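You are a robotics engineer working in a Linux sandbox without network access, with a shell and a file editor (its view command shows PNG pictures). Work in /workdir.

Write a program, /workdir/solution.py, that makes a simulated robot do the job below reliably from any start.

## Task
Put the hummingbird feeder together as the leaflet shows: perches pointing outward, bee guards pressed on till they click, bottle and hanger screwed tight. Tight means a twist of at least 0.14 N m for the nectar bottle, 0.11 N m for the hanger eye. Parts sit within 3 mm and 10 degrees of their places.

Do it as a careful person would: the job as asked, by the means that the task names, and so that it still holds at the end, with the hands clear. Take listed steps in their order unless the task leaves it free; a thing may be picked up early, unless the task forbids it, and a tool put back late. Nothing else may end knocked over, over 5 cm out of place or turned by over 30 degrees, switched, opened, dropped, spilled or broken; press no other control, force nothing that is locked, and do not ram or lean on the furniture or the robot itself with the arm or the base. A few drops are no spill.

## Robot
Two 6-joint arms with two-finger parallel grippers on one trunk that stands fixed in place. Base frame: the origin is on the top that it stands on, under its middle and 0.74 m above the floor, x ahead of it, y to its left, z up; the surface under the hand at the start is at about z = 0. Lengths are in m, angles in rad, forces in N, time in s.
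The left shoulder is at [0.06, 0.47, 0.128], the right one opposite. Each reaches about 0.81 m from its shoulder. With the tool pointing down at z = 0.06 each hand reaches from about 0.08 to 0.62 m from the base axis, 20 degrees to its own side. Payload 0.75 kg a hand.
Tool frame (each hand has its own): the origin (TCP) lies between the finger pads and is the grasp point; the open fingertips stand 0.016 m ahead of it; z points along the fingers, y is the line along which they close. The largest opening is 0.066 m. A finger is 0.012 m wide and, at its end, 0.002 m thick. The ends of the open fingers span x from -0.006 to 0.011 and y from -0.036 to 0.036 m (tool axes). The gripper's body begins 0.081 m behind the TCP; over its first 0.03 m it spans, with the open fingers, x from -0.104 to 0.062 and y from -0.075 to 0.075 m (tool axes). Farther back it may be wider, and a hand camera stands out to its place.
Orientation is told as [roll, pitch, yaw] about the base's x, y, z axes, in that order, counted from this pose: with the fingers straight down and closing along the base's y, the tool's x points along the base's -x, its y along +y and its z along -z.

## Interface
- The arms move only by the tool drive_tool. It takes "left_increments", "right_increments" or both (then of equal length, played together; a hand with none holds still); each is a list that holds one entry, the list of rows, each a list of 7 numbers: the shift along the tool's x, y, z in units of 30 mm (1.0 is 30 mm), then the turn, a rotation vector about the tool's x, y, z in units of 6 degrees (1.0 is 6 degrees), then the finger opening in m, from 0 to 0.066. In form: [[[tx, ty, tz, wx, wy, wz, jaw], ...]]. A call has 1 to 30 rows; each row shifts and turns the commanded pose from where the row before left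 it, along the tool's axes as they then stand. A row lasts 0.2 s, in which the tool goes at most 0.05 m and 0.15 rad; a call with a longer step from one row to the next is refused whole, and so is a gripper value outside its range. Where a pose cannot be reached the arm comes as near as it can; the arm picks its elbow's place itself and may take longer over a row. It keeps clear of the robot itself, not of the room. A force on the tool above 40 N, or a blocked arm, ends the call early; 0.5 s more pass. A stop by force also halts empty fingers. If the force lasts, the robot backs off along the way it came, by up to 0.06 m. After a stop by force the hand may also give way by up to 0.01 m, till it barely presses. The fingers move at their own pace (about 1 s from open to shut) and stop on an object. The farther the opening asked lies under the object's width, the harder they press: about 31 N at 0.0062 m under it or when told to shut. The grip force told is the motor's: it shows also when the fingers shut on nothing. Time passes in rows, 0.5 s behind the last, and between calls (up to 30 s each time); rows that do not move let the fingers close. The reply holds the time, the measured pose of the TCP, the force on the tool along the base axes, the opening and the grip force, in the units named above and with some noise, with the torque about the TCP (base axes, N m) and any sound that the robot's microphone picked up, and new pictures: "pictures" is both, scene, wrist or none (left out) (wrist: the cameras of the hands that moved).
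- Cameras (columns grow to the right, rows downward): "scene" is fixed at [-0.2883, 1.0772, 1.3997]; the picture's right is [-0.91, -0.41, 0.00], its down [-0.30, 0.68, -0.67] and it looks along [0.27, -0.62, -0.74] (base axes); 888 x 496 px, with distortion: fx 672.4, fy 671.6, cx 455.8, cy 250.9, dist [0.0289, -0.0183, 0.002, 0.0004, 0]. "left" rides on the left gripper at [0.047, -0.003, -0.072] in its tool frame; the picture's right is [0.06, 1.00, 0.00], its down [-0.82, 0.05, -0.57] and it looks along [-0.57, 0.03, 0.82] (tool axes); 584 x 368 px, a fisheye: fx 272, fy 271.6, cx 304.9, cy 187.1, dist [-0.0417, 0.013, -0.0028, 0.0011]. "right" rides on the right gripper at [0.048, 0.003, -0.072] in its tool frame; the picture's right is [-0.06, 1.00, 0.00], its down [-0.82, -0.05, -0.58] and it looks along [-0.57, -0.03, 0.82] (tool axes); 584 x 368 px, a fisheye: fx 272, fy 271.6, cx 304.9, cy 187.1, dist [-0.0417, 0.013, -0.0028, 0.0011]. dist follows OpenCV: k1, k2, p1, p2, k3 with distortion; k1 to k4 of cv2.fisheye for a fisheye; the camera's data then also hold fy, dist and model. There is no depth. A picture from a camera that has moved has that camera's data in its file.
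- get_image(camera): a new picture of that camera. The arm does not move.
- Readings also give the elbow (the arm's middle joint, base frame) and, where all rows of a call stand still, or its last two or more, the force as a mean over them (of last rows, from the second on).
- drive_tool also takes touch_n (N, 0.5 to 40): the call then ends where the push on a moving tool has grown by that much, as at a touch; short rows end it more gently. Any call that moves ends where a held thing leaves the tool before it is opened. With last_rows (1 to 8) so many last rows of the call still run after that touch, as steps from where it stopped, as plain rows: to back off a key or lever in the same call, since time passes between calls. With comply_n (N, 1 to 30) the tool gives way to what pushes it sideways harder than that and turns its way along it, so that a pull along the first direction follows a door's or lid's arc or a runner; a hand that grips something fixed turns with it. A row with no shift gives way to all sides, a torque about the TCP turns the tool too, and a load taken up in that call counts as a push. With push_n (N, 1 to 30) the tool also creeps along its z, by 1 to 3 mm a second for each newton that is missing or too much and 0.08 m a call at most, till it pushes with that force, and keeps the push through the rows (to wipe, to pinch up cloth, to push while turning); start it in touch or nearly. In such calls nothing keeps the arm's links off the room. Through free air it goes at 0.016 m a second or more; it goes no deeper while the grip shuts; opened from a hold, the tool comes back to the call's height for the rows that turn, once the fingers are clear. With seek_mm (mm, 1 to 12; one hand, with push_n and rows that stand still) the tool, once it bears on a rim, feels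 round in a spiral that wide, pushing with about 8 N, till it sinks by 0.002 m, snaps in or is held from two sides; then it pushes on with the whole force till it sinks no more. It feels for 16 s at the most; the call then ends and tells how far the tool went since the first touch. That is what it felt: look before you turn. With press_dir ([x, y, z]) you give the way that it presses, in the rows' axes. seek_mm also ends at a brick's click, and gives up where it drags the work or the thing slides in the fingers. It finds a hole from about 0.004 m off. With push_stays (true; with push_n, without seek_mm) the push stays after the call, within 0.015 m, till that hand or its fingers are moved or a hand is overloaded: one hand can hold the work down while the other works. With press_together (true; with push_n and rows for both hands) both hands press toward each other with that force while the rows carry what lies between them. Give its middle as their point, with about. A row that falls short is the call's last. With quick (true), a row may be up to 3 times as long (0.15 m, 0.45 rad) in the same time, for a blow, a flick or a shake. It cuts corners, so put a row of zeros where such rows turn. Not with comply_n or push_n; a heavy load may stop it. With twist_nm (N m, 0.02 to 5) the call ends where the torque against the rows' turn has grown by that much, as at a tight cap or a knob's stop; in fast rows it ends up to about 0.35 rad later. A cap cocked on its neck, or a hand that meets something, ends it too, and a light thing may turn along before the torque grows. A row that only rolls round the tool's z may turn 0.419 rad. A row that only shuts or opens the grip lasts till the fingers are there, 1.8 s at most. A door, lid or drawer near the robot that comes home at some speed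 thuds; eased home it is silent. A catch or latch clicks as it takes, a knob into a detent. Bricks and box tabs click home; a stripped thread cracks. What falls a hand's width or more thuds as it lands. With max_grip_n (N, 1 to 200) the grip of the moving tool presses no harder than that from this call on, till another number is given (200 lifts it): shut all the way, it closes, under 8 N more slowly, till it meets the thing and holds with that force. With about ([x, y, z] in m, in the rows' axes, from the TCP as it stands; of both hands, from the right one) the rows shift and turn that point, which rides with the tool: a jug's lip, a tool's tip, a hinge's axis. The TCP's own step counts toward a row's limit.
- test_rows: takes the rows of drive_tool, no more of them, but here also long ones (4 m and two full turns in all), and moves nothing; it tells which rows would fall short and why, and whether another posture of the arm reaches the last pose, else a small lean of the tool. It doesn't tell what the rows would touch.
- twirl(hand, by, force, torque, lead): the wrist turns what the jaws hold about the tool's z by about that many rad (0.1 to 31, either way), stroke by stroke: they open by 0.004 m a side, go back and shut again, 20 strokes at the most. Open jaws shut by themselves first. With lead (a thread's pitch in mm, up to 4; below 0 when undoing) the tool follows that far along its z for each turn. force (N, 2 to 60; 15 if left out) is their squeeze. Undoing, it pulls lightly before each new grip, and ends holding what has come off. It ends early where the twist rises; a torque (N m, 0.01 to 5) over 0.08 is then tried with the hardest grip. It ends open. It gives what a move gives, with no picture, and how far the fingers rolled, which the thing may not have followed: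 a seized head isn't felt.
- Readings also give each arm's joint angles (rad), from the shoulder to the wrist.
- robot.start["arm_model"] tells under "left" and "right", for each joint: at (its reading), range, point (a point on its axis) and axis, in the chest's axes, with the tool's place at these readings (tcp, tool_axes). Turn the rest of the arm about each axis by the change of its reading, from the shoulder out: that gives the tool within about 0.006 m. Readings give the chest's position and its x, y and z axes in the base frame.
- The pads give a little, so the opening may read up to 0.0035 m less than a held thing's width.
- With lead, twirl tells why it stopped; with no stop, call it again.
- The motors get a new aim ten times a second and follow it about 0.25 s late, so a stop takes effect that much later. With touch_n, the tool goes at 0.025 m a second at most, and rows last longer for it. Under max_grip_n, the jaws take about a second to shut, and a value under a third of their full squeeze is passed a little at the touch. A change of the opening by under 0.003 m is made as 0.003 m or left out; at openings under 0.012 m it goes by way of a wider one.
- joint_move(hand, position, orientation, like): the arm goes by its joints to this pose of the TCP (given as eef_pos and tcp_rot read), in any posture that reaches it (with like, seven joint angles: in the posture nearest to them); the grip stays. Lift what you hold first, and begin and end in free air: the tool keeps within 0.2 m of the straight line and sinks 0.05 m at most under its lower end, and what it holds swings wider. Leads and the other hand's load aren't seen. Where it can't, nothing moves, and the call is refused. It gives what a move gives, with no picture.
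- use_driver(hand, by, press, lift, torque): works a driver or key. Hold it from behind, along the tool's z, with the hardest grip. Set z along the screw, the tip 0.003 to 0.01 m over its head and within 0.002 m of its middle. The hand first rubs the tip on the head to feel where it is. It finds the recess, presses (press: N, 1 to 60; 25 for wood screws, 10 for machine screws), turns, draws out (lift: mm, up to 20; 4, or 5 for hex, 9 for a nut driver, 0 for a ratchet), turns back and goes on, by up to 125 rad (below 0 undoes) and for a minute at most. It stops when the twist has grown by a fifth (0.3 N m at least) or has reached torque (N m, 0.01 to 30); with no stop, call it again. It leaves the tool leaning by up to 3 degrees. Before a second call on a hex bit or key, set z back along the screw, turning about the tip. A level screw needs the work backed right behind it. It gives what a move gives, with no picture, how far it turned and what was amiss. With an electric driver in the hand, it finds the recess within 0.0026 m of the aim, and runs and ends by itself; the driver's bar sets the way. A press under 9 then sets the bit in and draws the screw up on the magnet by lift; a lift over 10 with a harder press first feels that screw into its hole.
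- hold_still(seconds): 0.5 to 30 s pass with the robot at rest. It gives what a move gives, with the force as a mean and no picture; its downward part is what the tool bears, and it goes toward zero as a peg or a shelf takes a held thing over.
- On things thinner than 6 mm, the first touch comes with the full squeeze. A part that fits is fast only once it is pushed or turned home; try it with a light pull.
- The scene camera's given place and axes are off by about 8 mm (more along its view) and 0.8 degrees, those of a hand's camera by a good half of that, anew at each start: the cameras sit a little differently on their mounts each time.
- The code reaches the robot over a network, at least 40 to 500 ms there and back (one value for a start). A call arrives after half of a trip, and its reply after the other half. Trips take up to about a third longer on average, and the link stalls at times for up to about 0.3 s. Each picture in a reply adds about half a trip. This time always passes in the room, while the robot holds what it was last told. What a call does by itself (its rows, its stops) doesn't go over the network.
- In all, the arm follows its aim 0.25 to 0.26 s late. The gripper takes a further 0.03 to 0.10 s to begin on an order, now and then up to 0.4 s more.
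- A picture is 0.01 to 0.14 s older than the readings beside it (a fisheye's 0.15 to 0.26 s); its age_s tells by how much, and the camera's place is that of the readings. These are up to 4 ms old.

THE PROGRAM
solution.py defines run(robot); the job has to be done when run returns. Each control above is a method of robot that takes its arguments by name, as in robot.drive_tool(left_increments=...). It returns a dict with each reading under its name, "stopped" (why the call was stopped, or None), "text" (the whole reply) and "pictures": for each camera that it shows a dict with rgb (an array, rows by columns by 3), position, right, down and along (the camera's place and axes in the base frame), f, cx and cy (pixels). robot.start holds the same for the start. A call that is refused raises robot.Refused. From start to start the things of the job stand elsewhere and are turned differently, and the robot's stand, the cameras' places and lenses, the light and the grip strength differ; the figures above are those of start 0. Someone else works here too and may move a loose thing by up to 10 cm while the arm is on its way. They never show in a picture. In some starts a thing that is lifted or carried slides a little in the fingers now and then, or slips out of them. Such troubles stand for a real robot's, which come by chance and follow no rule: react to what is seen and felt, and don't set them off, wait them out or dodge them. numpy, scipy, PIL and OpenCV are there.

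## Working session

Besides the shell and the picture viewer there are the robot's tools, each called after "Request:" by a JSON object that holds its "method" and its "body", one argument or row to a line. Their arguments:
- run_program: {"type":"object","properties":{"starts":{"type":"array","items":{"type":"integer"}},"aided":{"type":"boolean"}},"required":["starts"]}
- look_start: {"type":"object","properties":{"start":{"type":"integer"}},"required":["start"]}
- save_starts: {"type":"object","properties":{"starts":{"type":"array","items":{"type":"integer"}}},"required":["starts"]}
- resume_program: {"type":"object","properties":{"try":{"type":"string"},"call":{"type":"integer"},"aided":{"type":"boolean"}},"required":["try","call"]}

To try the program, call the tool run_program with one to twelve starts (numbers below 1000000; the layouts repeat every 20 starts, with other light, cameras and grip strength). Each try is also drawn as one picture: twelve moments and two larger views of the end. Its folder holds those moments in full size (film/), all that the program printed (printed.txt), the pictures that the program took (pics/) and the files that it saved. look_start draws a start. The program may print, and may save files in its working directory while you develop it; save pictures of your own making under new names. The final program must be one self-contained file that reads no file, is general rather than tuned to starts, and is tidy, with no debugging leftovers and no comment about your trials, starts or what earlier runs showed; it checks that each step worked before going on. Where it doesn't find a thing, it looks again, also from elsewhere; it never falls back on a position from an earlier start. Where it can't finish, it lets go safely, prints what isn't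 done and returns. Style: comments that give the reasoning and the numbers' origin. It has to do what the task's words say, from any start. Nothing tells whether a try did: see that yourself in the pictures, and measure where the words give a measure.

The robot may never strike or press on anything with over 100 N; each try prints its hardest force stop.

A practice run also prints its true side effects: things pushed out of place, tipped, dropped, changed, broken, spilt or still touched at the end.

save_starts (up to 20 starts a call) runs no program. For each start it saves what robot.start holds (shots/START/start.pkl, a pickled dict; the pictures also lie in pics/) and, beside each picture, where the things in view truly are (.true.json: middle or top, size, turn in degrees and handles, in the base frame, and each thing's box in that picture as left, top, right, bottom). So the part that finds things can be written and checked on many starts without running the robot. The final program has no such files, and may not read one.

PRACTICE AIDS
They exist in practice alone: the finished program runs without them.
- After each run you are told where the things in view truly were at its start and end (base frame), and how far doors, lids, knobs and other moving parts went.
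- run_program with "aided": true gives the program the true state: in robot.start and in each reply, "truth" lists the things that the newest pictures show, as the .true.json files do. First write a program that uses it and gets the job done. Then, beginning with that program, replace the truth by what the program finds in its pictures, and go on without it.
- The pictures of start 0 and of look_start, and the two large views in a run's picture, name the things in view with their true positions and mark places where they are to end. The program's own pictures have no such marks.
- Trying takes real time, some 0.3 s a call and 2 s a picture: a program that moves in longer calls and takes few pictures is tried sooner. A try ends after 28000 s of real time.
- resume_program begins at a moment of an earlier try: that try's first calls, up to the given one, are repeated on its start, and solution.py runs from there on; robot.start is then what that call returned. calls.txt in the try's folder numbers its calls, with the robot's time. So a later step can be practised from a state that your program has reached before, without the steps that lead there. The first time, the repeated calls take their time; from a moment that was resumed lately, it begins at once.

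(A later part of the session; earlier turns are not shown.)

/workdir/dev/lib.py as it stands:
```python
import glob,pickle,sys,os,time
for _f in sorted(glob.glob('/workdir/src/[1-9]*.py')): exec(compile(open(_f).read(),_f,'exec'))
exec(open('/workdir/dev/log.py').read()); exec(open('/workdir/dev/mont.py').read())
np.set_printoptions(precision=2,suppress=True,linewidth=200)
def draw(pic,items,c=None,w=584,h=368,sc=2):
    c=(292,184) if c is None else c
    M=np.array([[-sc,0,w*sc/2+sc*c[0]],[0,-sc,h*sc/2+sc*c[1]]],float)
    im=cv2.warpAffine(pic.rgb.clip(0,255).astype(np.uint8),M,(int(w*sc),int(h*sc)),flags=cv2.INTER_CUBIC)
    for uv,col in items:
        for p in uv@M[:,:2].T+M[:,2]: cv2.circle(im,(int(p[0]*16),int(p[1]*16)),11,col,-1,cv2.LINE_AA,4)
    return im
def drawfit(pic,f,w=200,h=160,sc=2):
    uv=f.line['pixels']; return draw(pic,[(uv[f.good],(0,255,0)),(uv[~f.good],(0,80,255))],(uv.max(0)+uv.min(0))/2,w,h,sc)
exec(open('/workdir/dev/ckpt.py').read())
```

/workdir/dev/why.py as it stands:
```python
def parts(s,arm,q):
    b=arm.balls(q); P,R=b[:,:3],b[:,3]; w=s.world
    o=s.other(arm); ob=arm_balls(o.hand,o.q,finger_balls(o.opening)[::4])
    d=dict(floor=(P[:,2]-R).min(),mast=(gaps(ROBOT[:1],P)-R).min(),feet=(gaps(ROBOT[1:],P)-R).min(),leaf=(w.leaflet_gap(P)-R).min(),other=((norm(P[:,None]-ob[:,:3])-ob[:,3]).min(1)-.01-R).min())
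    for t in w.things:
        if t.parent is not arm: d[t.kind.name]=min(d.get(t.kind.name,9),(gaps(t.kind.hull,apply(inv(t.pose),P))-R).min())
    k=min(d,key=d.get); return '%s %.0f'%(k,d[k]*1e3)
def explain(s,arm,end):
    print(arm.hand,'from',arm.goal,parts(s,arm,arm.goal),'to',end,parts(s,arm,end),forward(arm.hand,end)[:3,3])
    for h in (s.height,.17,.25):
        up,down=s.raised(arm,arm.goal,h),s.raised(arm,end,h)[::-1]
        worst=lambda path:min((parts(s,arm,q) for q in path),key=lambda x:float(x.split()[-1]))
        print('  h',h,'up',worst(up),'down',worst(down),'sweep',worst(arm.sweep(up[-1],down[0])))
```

```bash
cd /workdir && cat src/90_job.py
```

```text
# ---------------------------------------------------------------------------
# The job.
# ---------------------------------------------------------------------------

KEEP_CLEAR = 0.125      # round the basin's middle: the perches reach to 114 mm
ATTEMPTS = 7            # at each step
ROLL = 2.8              # the wrist's way to either side in a stroke
BOSS_TOP = 24.3 * MM    # on the moat

# loose and home: the part's height on its base before and after screwing;
# tight: the twist that the task asks for.
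Thread = collections.namedtuple("Thread", "grips loose home pitch tight")
THREADS = {BOTTLE: Thread(BY_CAP, 40 * MM, 32 * MM, 3.7 * MM, 0.14),
           EYE: Thread(BY_RING, BOSS_TOP + 6.6 * MM, BOSS_TOP, 1 * MM, 0.11)}


def on_spokes(radius, height, yaws):
    return np.array([spoke @ shift(radius, 0, height) @ turn("z", yaw * DEG) for spoke in SPOKES for yaw in yaws])


def on_axis(height):
    return np.array([shift(z=height) @ turn("z", yaw * DEG) for yaw in ROUND])


# What each part goes onto, its poses there, the grips that serve, and how
# high it is held over them first; in the order of the leaflet.
Seats = collections.namedtuple("Seats", "base poses grips lift")
SEATS = {FLOWER: Seats(BASIN, on_spokes(PORT, 28 * MM, range(0, 360, 20)), FLOWER.grips, 0.03),
         GUARD: Seats(BASIN, on_spokes(PORT, 33 * MM, ROUND), GUARD.grips, 0.03),
         PERCH: Seats(BASIN, on_spokes(PEG, 4.5 * MM, [0]), PERCH.grips, 0.03),
         BOTTLE: Seats(BASIN, on_axis(THREADS[BOTTLE].loose), BOTTLE.grips, 0.03),
         MOAT: Seats(BOTTLE, on_axis(CAP_TOP), MOAT.grips, STUD_TOP - CAP_TOP + 0.02),
         EYE: Seats(MOAT, on_axis(THREADS[EYE].loose), BY_NUT, 0.02)}
LEVELS = {BASIN: 0, BOTTLE: THREADS[BOTTLE].home, MOAT: THREADS[BOTTLE].home + CAP_TOP}


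class Assembler(Handler):
    def __init__(self, robot):
        super().__init__(robot)
        self.site = None
        self.surveyed = self.ready = self.inspected = False
        self.running = {kind: [] for kind in THREADS}   # the twists read while a thread ran free

    @property
    def basin(self):
        return self.world.basin

    def next_step(self):
        """The first step of the leaflet that is not done, going by the map."""
        if not self.surveyed:
            return self.start
        if not self.ready or (norm(self.basin.pose[:2, 3] - self.site[:2, 3]) > 0.025 and not self.world.mounted(BOTTLE)):
            return self.set_up_basin
        for kind, add, fasten in ((FLOWER, self.add_flower, None), (GUARD, self.add_guard, self.press_guard),
                                  (PERCH, self.add_perch, None), (BOTTLE, self.add_bottle, self.tighten_bottle),
                                  (MOAT, self.add_moat, None), (EYE, self.add_eye, self.tighten_eye)):
            if fasten and not all(thing.fast for thing in self.world.mounted(kind)):
                return fasten
            if len(self.world.mounted(kind)) < kind.count:
                return add
        return None if self.inspected else self.inspect

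    def undone(self):
        return [f"{kind.count - done} {kind.name}" for kind in SEATS
                for done in [sum(thing.fast or kind not in (GUARD, *THREADS) for thing in self.world.mounted(kind))]
                if done < kind.count]

    def work(self):
        """Do step after step, putting things in order again after each failed attempt."""
        for _ in range(70):
            try:
                if self.attempt:
                    self.recover()
                step = self.next_step()
                if step is None:
                    return
                log("STEP", step.__name__, now(self))  #D
                step()
                self.attempt = 0
                save(self, "s%03d_%s" % (CALLS[0], step.__name__), False)  #D
            except Exception as trouble:
                log("TROUBLE", trouble if isinstance(trouble, Trouble) else traceback.format_exc(), now(self)); print("T%d:" % now(self), repr(trouble)[8:70], end="; "); save(self, "t%03d" % CALLS[0], False)  #D
                TROUBLES.append(trouble)  #D
                if len(TROUBLES) > 5 or now(self) > 3000: raise  #D
                self.attempt += 1
                if self.attempt == ATTEMPTS:
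                    raise

    def start(self):
        self.survey()
        if self.basin is None:
            raise Trouble("the basin is not to be found")
        self.surveyed = True

    def empty_hands(self):
        for arm in self.arms:
            if arm.push:
                arm.bear_down(0)
            if arm.held and not arm.gripping:
                self.world.forget(arm.held)
                arm.held = None
            if arm.held:
                self.put_down(arm, self.nearest_rest(arm, arm.held))
            elif arm.reply[arm.hand + "_grip_force"] > 3:
                arm.set_jaw(arm.opening + 0.02)

    def recover(self):
        """Empty the hands, and find what has gone from its place on the map."""
        self.empty_hands()
        if self.surveyed:
            if self.world.lost_at is not None and not self.world.complete():
                view = self.glance(self.world.lost_at, 0.16)
                for kind in SEATS if view else ():
                    self.check_seats(view, kind)
            self.review()
            if not self.world.complete():
                self.search(self.world.complete, self.world.lost_at)

    def glance(self, point, distance=0.22, arms=None):
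        view = self.look_at(point, distance, arms)
        if view:
            self.world.update(view)
        return view

    def review(self, both=False):
        """Look the feeder over: where it stands, and what is on its seats."""
        for arm in sorted(self.arms, key=lambda arm: norm(arm.pose[:3, 3] - self.basin.middle)):
            self.basin.range = np.inf
            view = self.glance(self.basin.middle + [0, 0, 0.05 * len(self.world.mounted(BOTTLE))], arms=[arm])
            log("review", arm.hand, view and self.basin.view is view, self.basin.pose[:3, 3] * 1e3, view and snap("review", view))  #D
            if view and self.basin.view is view:
                for kind in SEATS:
                    self.check_seats(view, kind)
                if self.world.complete() and not both:
                    return

    def check_seats(self, view, kind):
        # What is fast cannot come off, nor can what lies under it.
        for thing in self.world.mounted(kind):
            held_down = thing.fast or (kind is FLOWER and self.world.mounted(GUARD))
            if not held_down and self.world.absent(view, thing) and not self.seated(view, thing):
                log("  off its seat", kind.name)  #D
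                self.world.forget(thing)
        base, seats = self.vacant(kind)
        for seat in seats:
            # A part that has gone missing may have fallen right into place.
            spin = heading(seat) - np.arctan2(seat[1, 3], seat[0, 3])
            if len(self.world.all(kind)) < kind.count and abs(wrap(spin)) <= kind.period / 2 + 1e-6 and any(
                    np.allclose(seat, free) for free in self.vacant(kind)[1]):
                thing = Thing(kind, seat)
                thing.parent = base
                if self.seated(view, thing, 0.7):
                    self.world.things.append(thing)

    def inspect(self):
        self.review(both=True)
        self.inspected = True

    def lay_aside(self, thing, depth=0):
        """Move a part to a free spot from which it can go on to its seat, if need
        be by way of one more such spot. If it is hemmed in, its neighbour goes first."""
        seats, goals = SEATS[thing.kind], self.resting_poses(thing)
        ends = self.site @ shift(z=LEVELS[seats.base]) @ (self.vacant(thing.kind)[1] if seats.base is BASIN else seats.poses)
        onward = self.prospect(goals, ends, seats.grips, seats.lift)
        onward = np.minimum(onward, 12 + self.prospect(goals, goals[np.argsort(onward)[:24]], thing.kind.grips))
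        extra = np.minimum(onward, 40) + 3 * norm(goals[:, :3, 3] - thing.middle)
        if self.plan(thing, goals, extra):
            return self.shift_to(thing, goals, extra)
        apart = {other: gaps(other.kind.hull, apply(inv(other.pose), thing.middle)) for other in self.world.things
                 if other.kind in SEATS and other.parent is None and other is not thing}
        if depth == 2 or min(apart.values(), default=1) > 0.1:
            raise Trouble(f"the {thing.kind.name} cannot be got at")
        return self.lay_aside(min(apart, key=apart.get), depth + 1)

    def in_the_way(self, site):
        """The loose things that lie where the feeder or the fingers will be."""
        return [thing for thing in self.world.things if thing.parent is None and thing.kind is not BASIN
                and norm(apply(thing.pose, thing.kind.cloud)[:, :2] - site[:2, 3]).min()
                < (KEEP_CLEAR - 0.02 if thing.kind in (FLOWER, GUARD) else KEEP_CLEAR)]

    def choose_site(self):
        """A place for the basin where both hands reach all of it from above,
        with its pegs on the diagonals, and little to be cleared away."""
        def cost(site):
            reach = [norm(site[:2, 3] - SHOULDER[hand][:2]) for hand in HANDS]
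            blocking = [{BLOCK: 100, BOTTLE: 1.5}.get(thing.kind, 0.5) for thing in self.in_the_way(site)]
            return sum(blocking) + 4000 * (max(reach[0] - 0.505, 0) ** 2 + max(reach[1] - 0.49, 0) ** 2)

        self.site = min((on_table(x, y, np.pi / 4) for x in np.arange(0.21, 0.3, 0.01)
                         for y in np.arange(-0.05, 0.031, 0.01)), key=cost)
        log("site", self.site[:2, 3], [t.kind.name for t in self.in_the_way(self.site)])  #D

    def clear_site(self):
        for _ in self.world.things:
            for thing in [thing for thing in self.in_the_way(self.site) if thing.kind is not BLOCK][:1]:
                self.lay_aside(thing)

    def set_up_basin(self):
        basin = self.basin
        self.choose_site()
        self.clear_site()
        if norm(basin.pose[:2, 3] - self.site[:2, 3]) > 0.012 or abs(wrap(heading(basin.pose) - np.pi / 4, np.pi / 2)) > 0.15:
            self.shift_to(basin, np.array([self.site @ spoke for spoke in SPOKES]))
        if not self.ready:
            # Closer views at the site make the calibration best where it matters.
            self.calibration.places.append(np.r_[basin.pose[:2, 3], heading(basin.pose)])
            for arm in self.arms:
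                self.calibrate(arm, 6, (0.16, 0.2, 0.26))
            basin.local, self.ready = on_table(*self.calibration.places[-1]), True
            for thing in self.world.things:
                thing.range = np.inf

    def measure(self, thing, view):
        """Measure the basin or a part on it anew, so that it is known in the
        same picture as what the hand holds. False if too little of it shows."""
        shape, pose = thing.kind.close, thing.pose
        others = self.world.before(view, apply(pose, shape.middle), shape.radius, thing)
        if len(shape.mesh.outline(view.picture, inv(view.camera) @ pose, view.covers(others))["pixels"]) < 70:
            return False
        middle = frame(p=apply(pose, shape.middle))
        upright = middle @ turn("z", heading(pose)) @ frame(p=-shape.middle)
        first = thing.levelled if thing is self.basin else upright
        spread = np.r_[4 * MM, 4 * MM, 3 * MM, 0.01, 0.01, {BASIN: 0.04, EYE: 0.2}.get(thing.kind, 0.001)]
        fits = []
        for guess in [first, pose] + [frame(p=sign * 4 * MM * axis) @ first for axis in np.eye(3) for sign in (1, -1)]:
            fits.append(view.fit(shape, guess, spread, others, reaches=(10, 7, 5, 3, 2, 2)))
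            if fits[-1].share > 0.78:
                break
        if thing is self.basin and max(fit.share for fit in fits) < 0.65:
            fits += self.world.seek_basin(view)
        most = max(fit.count for fit in fits)
        fit = max(fits, key=lambda fit: fit.share + fit.inner / 2 - (fit.count < most / 2))
        log("  see", thing.kind.name, "share %.2f %.2f n %d tries %d" % (fit.share, fit.inner, fit.count, len(fits)), "z %.1f" % (fit.place[2, 3] * 1e3), "tilt", (fit.place[2, :2] * 1e3).round(), "d", (apply(fit.place, shape.middle) - middle[:3, 3]).round(4) * 1e3, snap("see", view, [fit]))  #D
        if fit.share < 0.5:
            self.world.forget(thing)
            raise Trouble(f"the {thing.kind.name} is not where it was")
        thing.attach(thing.parent, fit.place)
        if norm((thing.pose - pose)[:2, 3]) > 0.025:
            raise Trouble(f"the {thing.kind.name} has been moved")
        return True

    def take_for(self, kind):
        """Take a part so that it can be put on a vacant seat. If it lies out of
        that hand's reach or on a wrong side, it is first laid elsewhere."""
        def plan(thing):
            return self.plan(thing, base.pose @ seats, grips=SEATS[kind].grips, lift=SEATS[kind].lift)

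        base, seats = self.vacant(kind)
        for fussy in (8, 8, 14, 14, np.inf):
            if not self.search(lambda: self.world.loose(kind), self.world.lost_at):
                raise Trouble(f"a {kind.name} is not to be found")
            # The one farthest to a side goes first, as it has the least choice of seats.
            things = sorted(self.world.loose(kind), key=lambda thing: -abs(thing.middle[1]))
            for thing in things:
                move = plan(thing)
                if move and move.cost < fussy:
                    move = self.take(thing, lambda: plan(thing))
                    return move.arm, base, seats[move.goal]
            self.lay_aside(things[self.attempt % len(things)])
        raise Trouble(f"no way to take the {kind.name}")

    def line_up(self, arm, base, seat, entry, aside=0.0):
        """Bring the held part over its seat, just clear of what it goes onto,
        and return the tool's pose with the part home. The first look is taken
        that far aside, so that the part does not hide the seat."""
        thing = arm.held

        def home():
            return base.pose @ seat @ inv(thing.local)

        view = self.travel(arm, shift(z=entry + 16 * MM) @ home() @ shift(-aside), look=True)
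        while aside and not self.measure(base, view):
            if norm((arm.target - home())[:2, 3]) > 0.07:
                raise Trouble(f"the {base.kind.name} is not to be seen")
            view = arm.follow(arm.line(arm.target @ shift(-0.012)), look=True)
        for attempt in range(6):
            self.check_held(arm, view)
            if not aside:
                self.measure(base, view)
            off = (inv(base.pose @ seat) @ thing.pose)[:3, 3]
            log("  line up", off * 1e3)  #D
            if attempt and norm(off[:2]) < (0.6 + 0.1 * attempt) * MM:
                break
            arm.follow(arm.line(shift(z=entry + 13 * MM) @ home(), 0.01))
            arm.settle(shift(z=entry + 5 * MM) @ home(), thing.local[:3, 3])
            view = arm.follow([], look=True)
        return home()

    def lower_onto(self, arm, base, seat, entry, short=0.0, grope=0.7 * MM, aside=0.0):
        """Slide the held part down to its seat, or to that much above it.
        Where it stands on the rim instead, places that far round are tried."""
        for attempt in range(5):
            tried = shift(*(grope * (attempt > 1) * turn("z", 2.4 * attempt)[:3, 0])) @ seat
            home = self.line_up(arm, base, tried, entry, aside)
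            for height in sorted({max(entry - 6 * MM, short - 2 * MM), short - 2 * MM}, reverse=True):
                arm.follow(arm.line(shift(z=height) @ home, 2 * MM), rest=3)
                above = arm.pose[2, 3] - home[2, 3]
                log("  down", (arm.pose[:3, 3] - home[:3, 3]) * 1e3, arm.reply[arm.hand + "_wrist_force"])  #D
                if above > max(height, short) + 3.2 * MM:
                    break
            else:
                return
            log("  BLOCKED")  #D
            arm.follow(arm.line(shift(z=entry + 14 * MM) @ home, 4 * MM))
        raise Trouble(f"the {arm.held.kind.name} does not go on")

    def press_home(self, arm, pushes):
        """Bear down ever harder till it clicks, or the fingers slide."""
        clicks, level = arm.clicks, arm.pose[2, 3]
        for push in pushes:
            arm.bear_down(push)
            log("  press", push, (arm.pose[:3, 3] - arm.target[:3, 3]) * 1e3, arm.reply[arm.hand + "_wrist_force"])  #D
            if arm.clicks > clicks or arm.pose[2, 3] < level - 4 * MM:
                break
        arm.bear_down(0)

    def seated(self, view, thing, share=0.5):
        """Whether a picture shows a part on the seat where the map has it."""
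        kind = thing.kind
        others = self.world.before(view, thing.middle, kind.radius, thing)
        fit = view.fit(kind.close, thing.pose, np.r_[2 * MM, 2 * MM, 3 * MM, 0.1, 0.1, 0.2], others)
        off = inv(thing.pose) @ fit.place
        miss = apply(off, kind.close.middle) - kind.close.middle
        log("  seated", kind.name, "share %.2f %.2f n %d" % (fit.share, fit.inner, fit.count), miss * 1e3, np.degrees(untwist(off)[3:]).round(1), snap("seated", view, [fit]))  #D
        # A thread may be partly screwed down; a guard stands proud till it is pressed.
        low, high = {GUARD: (-3, 6), BOTTLE: (-11, 3), EYE: (-10, 3), MOAT: (-4, 4)}.get(kind, (-3, 3))
        # The dark moat shows little of its outline against the fingers.
        return (fit.share > share - 0.15 * (kind is MOAT) and fit.count > 8 and norm(miss[:2]) < 3 * MM
                and low * MM < miss[2] < high * MM and off[2, 2] > np.cos(12 * DEG))

    def leave(self, arm, base, seat, rise=HOVER):
        """Let go of a part, and check that it sits on its seat."""
        thing = arm.held
        view = self.let_go(arm, base, rise)
        thing.local = seat @ turn("z", heading(inv(seat) @ thing.local) * (thing.kind is not PERCH))
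        self.measure(self.basin, view)
        if not self.seated(view, thing):
            self.world.forget(thing)
            raise Trouble(f"the {thing.kind.name} is not on its seat")

    def vacant(self, kind):
        """What a part of that kind goes onto, and the seats there that have none yet."""
        base_kind, seats = SEATS[kind][:2]
        bases = [self.basin] if base_kind is BASIN else self.world.mounted(base_kind)
        taken = [thing.local[:3, 3] for thing in self.world.mounted(kind)]
        return (bases[0] if bases else None,
                np.array([seat for seat in seats if bases and all(norm(seat[:3, 3] - point) > 0.02 for point in taken)]))

    def add_flower(self):
        arm, base, seat = self.take_for(FLOWER)
        self.lower_onto(arm, base, seat, PORT_TOP - seat[2, 3])
        self.leave(arm, base, seat)

    def add_guard(self):
        arm, base, seat = self.take_for(GUARD)
        clicks = arm.clicks
        self.lower_onto(arm, base, seat, PORT_TOP - seat[2, 3], short=1.5 * MM)
        if arm.clicks == clicks:
            self.press_home(arm, (6, 11, 16, 21))
        arm.held.fast = arm.clicks > clicks
        self.leave(arm, base, seat)

    def press_guard(self):
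        """Press a guard that has not been heard to click with the shut fingertips."""
        guard = next(thing for thing in self.world.mounted(GUARD) if not thing.fast)
        tools, options = guard.pose @ ON_TOP.tool, []
        for arm in self.arms:
            q, cost = self.effort(arm, tools, HOVER)
            options += [(cost[k] + 0.2 * norm(q[k] - arm.goal) + self.whim(len(q))[k], arm, tools[k]) for k in np.nonzero(np.isfinite(cost))[0]
                        if self.world.clearance(arm, arm_balls(arm.hand, q[k], finger_balls(8 * MM)), [guard], alone=True) > 0]
        if not options:
            raise Trouble("no way to press a bee guard")
        _, arm, tool = min(options, key=lambda option: option[0])
        tool = inv(guard.pose) @ tool
        self.park(self.other(arm))
        arm.jaw = 0.04
        self.measure(self.basin, self.travel(arm, shift(z=0.03) @ guard.pose @ tool, look=True))
        arm.set_jaw(5 * MM)
        arm.settle(shift(z=9 * MM) @ guard.pose @ tool)
        clicks = arm.clicks
        arm.follow(arm.line(guard.pose @ tool, 2 * MM), rest=2)
        if arm.clicks == clicks:
            # A push fit takes 25 N at the most, and 40 N would stop the arm.
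            self.press_home(arm, (6, 11, 16, 21, 25, 28))
        # One that has borne the whole push and is down on its flower had clicked before.
        guard.fast = arm.clicks > clicks or abs((inv(guard.pose @ tool) @ arm.pose)[2, 3]) < 2.5 * MM
        arm.move([0, 0, 0.03])
        if not guard.fast:
            raise Trouble("a bee guard does not click")

    def add_perch(self):
        self.site = self.basin.levelled
        self.clear_site()
        arm, base, seat = self.take_for(PERCH)
        self.lower_onto(arm, base, seat, PEG_TOP - seat[2, 3])
        self.leave(arm, base, seat)

    def add_bottle(self):
        """Stand the bottle on the start of the collar's thread."""
        # The hand that holds the bottle cannot see the collar, so it looks before.
        view = self.look_at(self.basin.middle, 0.18, self.arms[1:])
        if not (view and self.measure(self.basin, view)):
            raise Trouble("the collar is not to be seen")
        arm, base, seat = self.take_for(BOTTLE)
        self.lower_onto(arm, base, seat, COLLAR_TOP - seat[2, 3], grope=2.8 * MM)
        self.let_go(arm, base)

    def add_moat(self):
        arm, base, seat = self.take_for(MOAT)
        self.lower_onto(arm, base, seat, STUD_TOP - CAP_TOP, aside=0.034)
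        self.leave(arm, base, seat, rise=0.03)

    def add_eye(self):
        arm, base, _ = self.take_for(EYE)
        eye, seats = arm.held, SEATS[EYE].poses
        seat = seats[self.wound_back(arm, base.pose @ seats @ inv(eye.local))]
        self.lower_onto(arm, base, seat, STUD_TOP - CAP_TOP - seat[2, 3], grope=1.5 * MM)
        # The eye would not stand on the stud by itself, so it is started before it is let go.
        eye.attach(base, eye.pose)
        arm.held = None
        self.stroke(arm, eye, push=8)

    def wound_back(self, arm, tools):
        """Which of the tool poses leaves the wrist the longest way clockwise."""
        roll = SIDE[arm.hand] * inverse(arm.hand, tools)[:, 5]
        if np.isnan(roll).all():
            raise Trouble(f"the {arm.hand} arm cannot reach the top of the feeder")
        return np.argmin(np.where(roll > -ROLL, roll, np.inf))

    def keep_on_axis(self, thing):
        """The feeder creeps along with a part that is screwed onto it."""
        off = (thing.pose - self.basin.pose)[:3, 3] * [1, 1, 0]
        pose, self.basin.local = thing.pose, frame(p=off) @ self.basin.levelled
        thing.attach(thing.parent, pose)

    def regrip(self, arm, thing):
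        """Open, go back and take a part that stands on its thread anew."""
        def tool():
            tools = on_table(*thing.pose[:2, 3], heading(thing.pose)) @ shift(z=thing.pose[2, 3]) @ grips.tool
            return tools[self.wound_back(arm, tools)]

        grips = THREADS[thing.kind].grips
        if norm((inv(thing.pose @ grips.tool[0]) @ arm.pose)[:3, 3]) < 0.025 and arm.pose[2, 2] < -0.98:
            arm.follow(arm.line(shift(z=thing.pose[2, 3] + grips.tool[0, 2, 3] + 8 * MM - arm.target[2, 3]) @ arm.target))
            arm.set_jaw(WIDEST)
            arm.anchor()
        else:
            self.park(self.other(arm))
            arm.jaw = WIDEST
            self.measure(thing, self.travel(arm, shift(z=0.04) @ tool(), look=True))
        path = arm.sweep(arm.goal, inverse(arm.hand, shift(z=10 * MM) @ tool()))
        self.measure(thing, arm.follow(np.r_[path, arm.approach(shift(z=5 * MM) @ tool(), 5 * MM)[2:]], look=True))
        arm.settle(tool(), np.zeros(3), 0.8 * MM, tries=3)
        arm.set_jaw(grips.width[0] - SQUEEZE)
        log("  regrip", arm.opening, arm.reply[arm.hand + "_grip_force"], (inv(arm.pose) @ thing.pose)[:3, 3] * 1e3)  #D
        if not arm.gripping or abs(arm.opening + 1.5 * MM - grips.width[0]) > 4 * MM:
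            arm.set_jaw(WIDEST)
            raise Trouble(f"the grip on the {thing.kind.name} failed")

    def stroke(self, arm, thing, push=14):
        """Turn the gripped part clockwise as far as the wrist goes or till it is
        home, and let go. Returns the twist that it took over that of running free,
        which leaves out the wrist's own friction."""
        def room():
            return ROLL - SIDE[arm.hand] * arm.goal[5]

        thread, running = THREADS[thing.kind], self.running[thing.kind]
        grasp, rises, reached = inv(arm.pose) @ thing.pose, [], 0.0
        while room() > 0.04 and len(rises) < 12 and reached < 2.2 * thread.tight:
            # The push holds the basin on the table: it slips at about 0.02 N m per N.
            if arm.push != push + 4 * bool(rises):
                arm.bear_down(push + 4 * bool(rises), rest=2)
            angle = min(room(), 0.07 if rises else 0.63)
            sunk = min(arm.pose[2, 3] - arm.target[2, 3], 0) - thread.pitch * angle / (4 * np.pi)
            arm.follow(arm.line(shift(z=sunk) @ arm.target @ turn("z", angle)), rest=2)
            felt = arm.reply[arm.hand + "_wrist_torque"][2]
            rise = felt - np.median(running or [felt])
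            log("    roll %.2f z %.1f tq %.2f fz %.0f w %.1f" % (arm.goal[5], arm.pose[2, 3] * 1e3, felt, arm.reply[arm.hand + "_wrist_force"][2], arm.opening * 1e3), tr(arm, thing.kind.name), tr(arm, "basin"))  #D
            # A single reading scatters by 0.03 N m, so three are taken together.
            if rise > 0.1 or reached > 0.08 or len(rises) in (1, 2):
                rises.append(rise)
                reached = max(reached, np.mean(rises[-3:]) * (len(rises) > 2))
            else:
                running.append(felt)
                rises = []
        arm.follow([np.r_[arm.goal[:5], arm.q[5]]])
        arm.bear_down(0)
        thing.attach(thing.parent, arm.pose @ grasp)
        self.keep_on_axis(thing)
        arm.set_jaw(arm.opening + 0.012)
        return reached

    def tighten(self, thing):
        """Screw a part down, stroke by stroke, till it is tight and at home."""
        thread = THREADS[thing.kind]
        arm = min(self.arms, key=lambda arm: norm(thing.pose[:2, 3] - SHOULDER[arm.hand][:2]) + 0.05 * (arm.hand == "left"))
        for _ in range(int(2 * (thread.loose - thread.home) / thread.pitch) + 5):
            self.regrip(arm, thing)
            reached = self.stroke(arm, thing)
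            log("  reached %.2f" % reached)  #D
            if reached > 1.5 * thread.tight:
                break
        else:
            raise Trouble(f"the {thing.kind.name} does not come tight")
        view = arm.move([0, 0, 0.03], look=True)
        self.measure(thing, view)
        self.keep_on_axis(thing)
        log("  tight at", thing.local[:3, 3] * 1e3)  #D
        if thing.local[2, 3] > (thread.home + thread.loose) / 2:
            raise Trouble(f"the {thing.kind.name} is stuck on its thread")
        thing.fast, thing.local = True, shift(z=thread.home) @ turn("z", heading(thing.local))

    def tighten_bottle(self):
        self.tighten(self.world.mounted(BOTTLE)[0])

    def tighten_eye(self):
        self.tighten(self.world.mounted(EYE)[0])

    def withdraw(self):
        """Leave nothing in the hands, and take them away from the work."""
        for self.attempt in range(3):
            try:
                self.empty_hands()
                for arm in self.arms:
                    self.park(arm)
                return
            except Trouble as trouble:
                print("While withdrawing:", trouble)


def run(robot):
    assembler = Assembler(robot)
    try:
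        assembler.work()
    except Exception as trouble:
        print("Giving up:", trouble)
    assembler.withdraw()
    undone = assembler.undone()
    print("Not put on or not fast: " + ", ".join(undone) if undone else "The feeder is together.")
```

```bash
cd /workdir && cat dev/mock.py dev/mm.sh; cat src/35_hand.py
```

```text
# planning-level mock: perfect arms, perfect sight. usage: mock.py seeds...   (seed<20: that layout; else mixed layouts with a mover)
exec(open('/workdir/dev/lib.py').read())
import json, traceback
exec(open('/workdir/dev/why.py').read())
LOG=open(os.devnull,'w')
def snap(*a,**k): return 0
def save(*a,**k): pass
def dump(*a,**k): pass
View.traced=lambda *a:1.
def tr(*a): return ''
def truth_of(*a): return ''
NAMES={'feeder basin':BASIN,'feeder flower':FLOWER,'feeder perch':PERCH,'ant moat':MOAT,'bee guard':GUARD,'nectar bottle':BOTTLE,'hanger eye':EYE}
def layout(n):
    T={}
    for f in glob.glob(f'/workdir/shots/{n}/pics/*.true.json'):
        d=json.load(open(f))
        for t in (d if isinstance(d,list) else d['things']): T[(t['name'],tuple(t['centre']))]=t
    return [(NAMES[t['name']],np.array(t['centre'][:2]),(t['yaw']+{'nectar bottle':96,'hanger eye':-90}.get(t['name'],0))*DEG) for t in T.values()]
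def pose_of(kind,xy,yaw):
    rest=kind.rests[0]; return on_table(*xy,yaw)@frame(p=-apply(rest,kind.middle)*[1,1,0])@rest
def apart(kind,P,things,gap=0.025):
    a=apply(P,kind.cloud[::8])[:,:2]
    return gaps(ROBOT,np.c_[a,np.full(len(a),.005)]).min()>-0.005 and all(norm(a[:,None]-apply(t.pose,t.kind.cloud[::8])[:,:2]).min()>gap and norm(apply(P,kind.middle)[:2]-t.middle[:2])>0.04+0.06*(BASIN in (kind,t.kind)) for t in things)
class Refused(Exception): pass
class Fake:
    Refused=Refused
    def __init__(s,n):
        s.start=pickle.load(open(f'/workdir/shots/{n%20}/start.pkl','rb')); s.t=0; s.state={k:v for k,v in s.start.items() if k.startswith(HANDS)}
    def reply(s): return dict(s.state,time_s=s.t,stopped=None,text='',pictures=dict(left=None,right=None))
PIC=None
class FFit:
    def __init__(s,P): s.place,s.share,s.inner,s.count,s.pose=P,1.,1.,100,P
def v_init(s,arm,data): s.hand,s.calibration,s.picture,s.read,s.fingers,s.opening=arm.hand,arm.calibration,PIC,arm.read,fingers_mesh(arm.opening),arm.opening
View.__init__=v_init
View.fit=lambda s,kind,guess,*a,**k: FFit(guess)
View.locate=lambda s,*a,**k: FFit(TRUE[0].pose)
Arm.command_for=lambda s,q:q
def follow(s,path,look=False,rest=0):
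    if np.isnan(path).any(): raise Trouble(f"the {s.hand} arm cannot reach there")
    R=s.robot; w=S.world
    for q in path:
        s.goal=q
        if len(path)>1 and S.surveyed:
            g=w.clearance(s,arm_balls(s.hand,q,np.zeros((0,4))))
            if g<WORST[0]: WORST[:]=[g,traceback.extract_stack()[-2].name+'/'+STEP[0]+' '+s.hand+' '+parts(S,s,q)+' '+str(q)+str(forward(s.hand,q)[:3,3])]
    R.t+=0.2*(len(path)+max(rest,5*look))+0.8
    op=s.opening; g=0
    if s.jaw<op-2*MM and rest==2 and not len(path) and traceback.extract_stack()[-3].name in ('take','regrip'): op=(s.jaw or -3.9*MM)+SQUEEZE-1.5*MM; g=30
    elif s.gripping and s.jaw<op: g=30
    else: op=s.jaw
    R.state.update({s.hand+'_joint angles':np.insert(s.goal,2,0),s.hand+'_opening':op,s.hand+'_grip_force':g})
    s.note(R.reply())
    return View(s,None) if look else None
Arm.follow=follow
def anchor(s): s.robot.t+=1
Arm.anchor=anchor
def update(w,view):
    d=norm(CELLS-view.camera[:3,3]); w.seen|=view.sees(CELLS.reshape(-1,3)).reshape(d.shape)&(d<0.36)
    if not w.things: w.things=list(TRUE); w.basin=TRUE[0]; w.leaflet=np.array([[LEAF[1]-.21,LEAF[1]+.21],[LEAF[0]]*2])
    if MOVER and S.surveyed and traceback.extract_stack()[-2].name=='take' and RNG.random()<0.12:
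        t=min([t for t in w.things if t.parent is None and t.kind is not BLOCK],key=lambda t:norm(t.middle-view.tool[:3,3]))
        for _ in range(20):
            a=RNG.random()*7; P=frame(p=t.middle+RNG.uniform(.04,.1)*np.r_[np.cos(a),np.sin(a),0])@turn('z',RNG.normal()*.5)@frame(p=-t.middle)@t.pose
            m=apply(P,t.kind.middle)
            if apart(t.kind,P,[o for o in w.things if o is not t]) and 0.05<m[0]<0.68 and abs(m[1])<0.58 and min(norm(m[:2]-SHOULDER[h][:2]) for h in HANDS)<.72 and w.leaflet_gap(apply(P,t.kind.cloud)).min()>.01 and not (t.kind is BASIN and w.mounted(FLOWER)): t.local=P; break
    for t in w.things: t.view=view
World.update=update
Scout.spot_basin=lambda s,view:(TRUE[0].middle,(1,1))
def cal_add(c,hand,read,fit): c.places=[np.r_[TRUE[0].pose[:2,3],heading(TRUE[0].pose)]]
Calibration.add=cal_add
Assembler.measure=lambda s,t,v:True
Assembler.seated=lambda s,*a:True
World.absent=lambda *a:False
def ph(s,arm,p): arm.clicks+=RNG.random()<0.6
Assembler.press_home=ph
_stroke=Assembler.stroke
def stroke(s,arm,thing,*a,**k):
    _stroke(s,arm,thing,*a,**k); th=THREADS[thing.kind]
    thing.local=shift(z=max(th.home-thing.local[2,3],-th.pitch*1.5))@thing.local
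    return 1.0*(thing.local[2,3]<th.home+1e-4)
Assembler.stroke=stroke
COUNT=collections.Counter(); STEP=['']
def log(*a,end=''):
    if a[0]=='STEP': STEP[0]=a[1]
    if a[0]=='hover': COSTS.append(float(a[3][5:]))
    if a[0]=='  put': COUNT[STEP[0]]+=1
    if a[0]=='TROUBLE' and not isinstance(a[1],Trouble): print(a[1])
    if VERB: print(*a)
VERB=os.environ.get('V')
def setup(n):
    global RNG,TRUE,MOVER,LEAF,PIC,S,WORST,COSTS
    RNG=np.random.default_rng(n); MOVER=n>=20; TRUE=[]; WORST=[9,'']; COSTS=[]; COUNT.clear(); TROUBLES.clear()
    order=lambda L:sorted(L,key=lambda t:KINDS.index(t[0]))
    for k,(kind,xy,yaw) in enumerate(order(layout(n%20))):
        for _ in range(300):
            if n>=20: kind,xy,yaw=order(layout(RNG.integers(20)))[k]; xy=xy+RNG.normal(size=2)*.01; yaw=RNG.random()*7
            P=pose_of(kind,xy,yaw)
            if n<20 or apart(kind,P,TRUE): break
        TRUE.append(Thing(kind,P))
    for _ in range(300):
        P=on_table(RNG.uniform(.27,.34),RNG.uniform(-.5,-.28),0)
        if apart(BLOCK,P,TRUE): TRUE.append(Thing(BLOCK,P)); break
    xmax=max(apply(t.pose,t.kind.cloud)[:,0].max() for t in TRUE if -.3<t.middle[1]<.3)
    LEAF=(max(RNG.uniform(.57,.62),xmax+.025),RNG.uniform(-.09,.09))
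    R=Fake(n); PIC=Picture(R.start['pictures']['left']); S=Assembler(R); return S
def go(n):
    t0=time.time(); S=setup(n); print(n,end=': ')
    try: S.work()
    except Exception as e: print('GIVE UP',STEP[0],end=' ')
    S.withdraw()
    print(S.undone() or 'ok','sim %d cpu %d'%(S.robot.t,time.time()-t0),'puts',{k[4:]:v for k,v in COUNT.items()},'maxcost %.0f'%max(COSTS+[0]),'body gap %.0f %s'%(WORST[0]*1e3,WORST[1]) if WORST[0]<0.002 else '',flush=True)
if __name__=='__main__':
    for n in sys.argv[1:]: go(int(n))
#!/bin/bash
# mm.sh from to : mock on two cores
cd /workdir; export OMP_NUM_THREADS=1 OPENBLAS_NUM_THREADS=1
timeout 570 python3 dev/mock.py $(seq $1 2 $2) > /tmp/m1 2>&1 &
timeout 570 python3 dev/mock.py $(seq $(($1+1)) 2 $2) > /tmp/m2 2>&1; wait
cat /tmp/m1 /tmp/m2 | sort -n > /tmp/m; echo "clean: $(grep -c '^[0-9]*: ok' /tmp/m) of $(wc -l < /tmp/m)"; grep -v '^[0-9]*: ok' /tmp/m | sed "s/['()]//g" | cut -c1-200


# ---------------------------------------------------------------------------
# The hand, in the tool frame, as measured in the other hand's pictures.
# ---------------------------------------------------------------------------

# A finger's cross sections in mm: z, the span in x, and the span in y counted
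# outward from the opening. Its inner face slants, so it grips with its end.
FINGER = np.array([[-75, -19, 22, 3.6, 25], [-46, -24.2, 21, 6.3, 28.7],
                   [-15, -12.9, 14.4, 3.1, 15.6], [15.9, -1.6, 8.4, 0, 1.5]])
FINGERTIP = np.array([3.4, 0, 15.9]) * MM
WIDEST = 0.066


def finger_sections(heights, opening, side):
    x0, x1, y0, y1 = (np.interp(heights, FINGER[:, 0], FINGER[:, k]) * MM for k in range(1, 5))
    y0, y1 = np.sort([side * (opening / 2 + y0), side * (opening / 2 + y1)], 0)
    z = np.array(heights) * MM
    return np.array([(x1, y1, z), (x0, y1, z), (x0, y0, z), (x1, y0, z)]).transpose(2, 0, 1)


def fingers_mesh(opening):
    """Both fingers with their knuckles: what they hide from the camera."""
    solids = []
    for side in (1, -1):
        rings = finger_sections(FINGER[:, 0], opening, side)
        solids.append(skin(np.r_[rings, [np.tile(rings[-1].mean(0), (4, 1))]]))
        knuckle = shift(17 * MM, side * (opening / 2 + 17.5 * MM), -46 * MM) @ turn("x", np.pi / 2)
        solids.append(lathe([(0, -12), (11.5, -12), (11.5, 12), (0, 12)], 12, T=knuckle))
    return Mesh(solids)


def finger_balls(opening):
    """Small balls (x, y, z, radius) on the fingers' edges, closest near the tips."""
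    corners = np.concatenate([finger_sections([15.9, 10, 3, -5, -15, -30, -46, -60], opening, side)
                              for side in (1, -1)])
    points = np.r_[corners.reshape(-1, 3), (corners[:, ::2] + corners[:, 1::2]).reshape(-1, 3) / 2]
    return np.c_[points, MM * np.interp(points[:, 2], [-0.06, 0.016], [5, 1.2])]


# Balls round the rail, the two cameras and the wrist, with 4 mm to spare.
BODY = [0, 0, 0, 4 * MM] + MM * np.array(
    [(x, y, -86, 19) for x in (-15, 15) for y in (-66, -44, -22, 0, 22, 44, 66)]
    + [(50, 0, -80, 15), (-45, 0, -118, 22)]
    + [(x, y, z, 22) for x, z in ((-78, -120), (-104, -108)) for y in (-8, 8)]
    + [(0, 0, z, 30) for z in (-115, -145, -175)] + [(0, 0, -200, 45)])


def arm_balls(hand, q, extra):
    """Balls round the forearm and hand; extra are further ones in the tool frame."""
    frames = links(hand, q)
    balls = np.r_[BODY, extra]
    forearm = np.linspace(frames[2][:3, 3], frames[3][:3, 3], 7)
    return np.r_[np.c_[apply(frames[-1], balls[:, :3]), balls[:, 3]], np.c_[forearm, np.full(7, 0.036)]]
```

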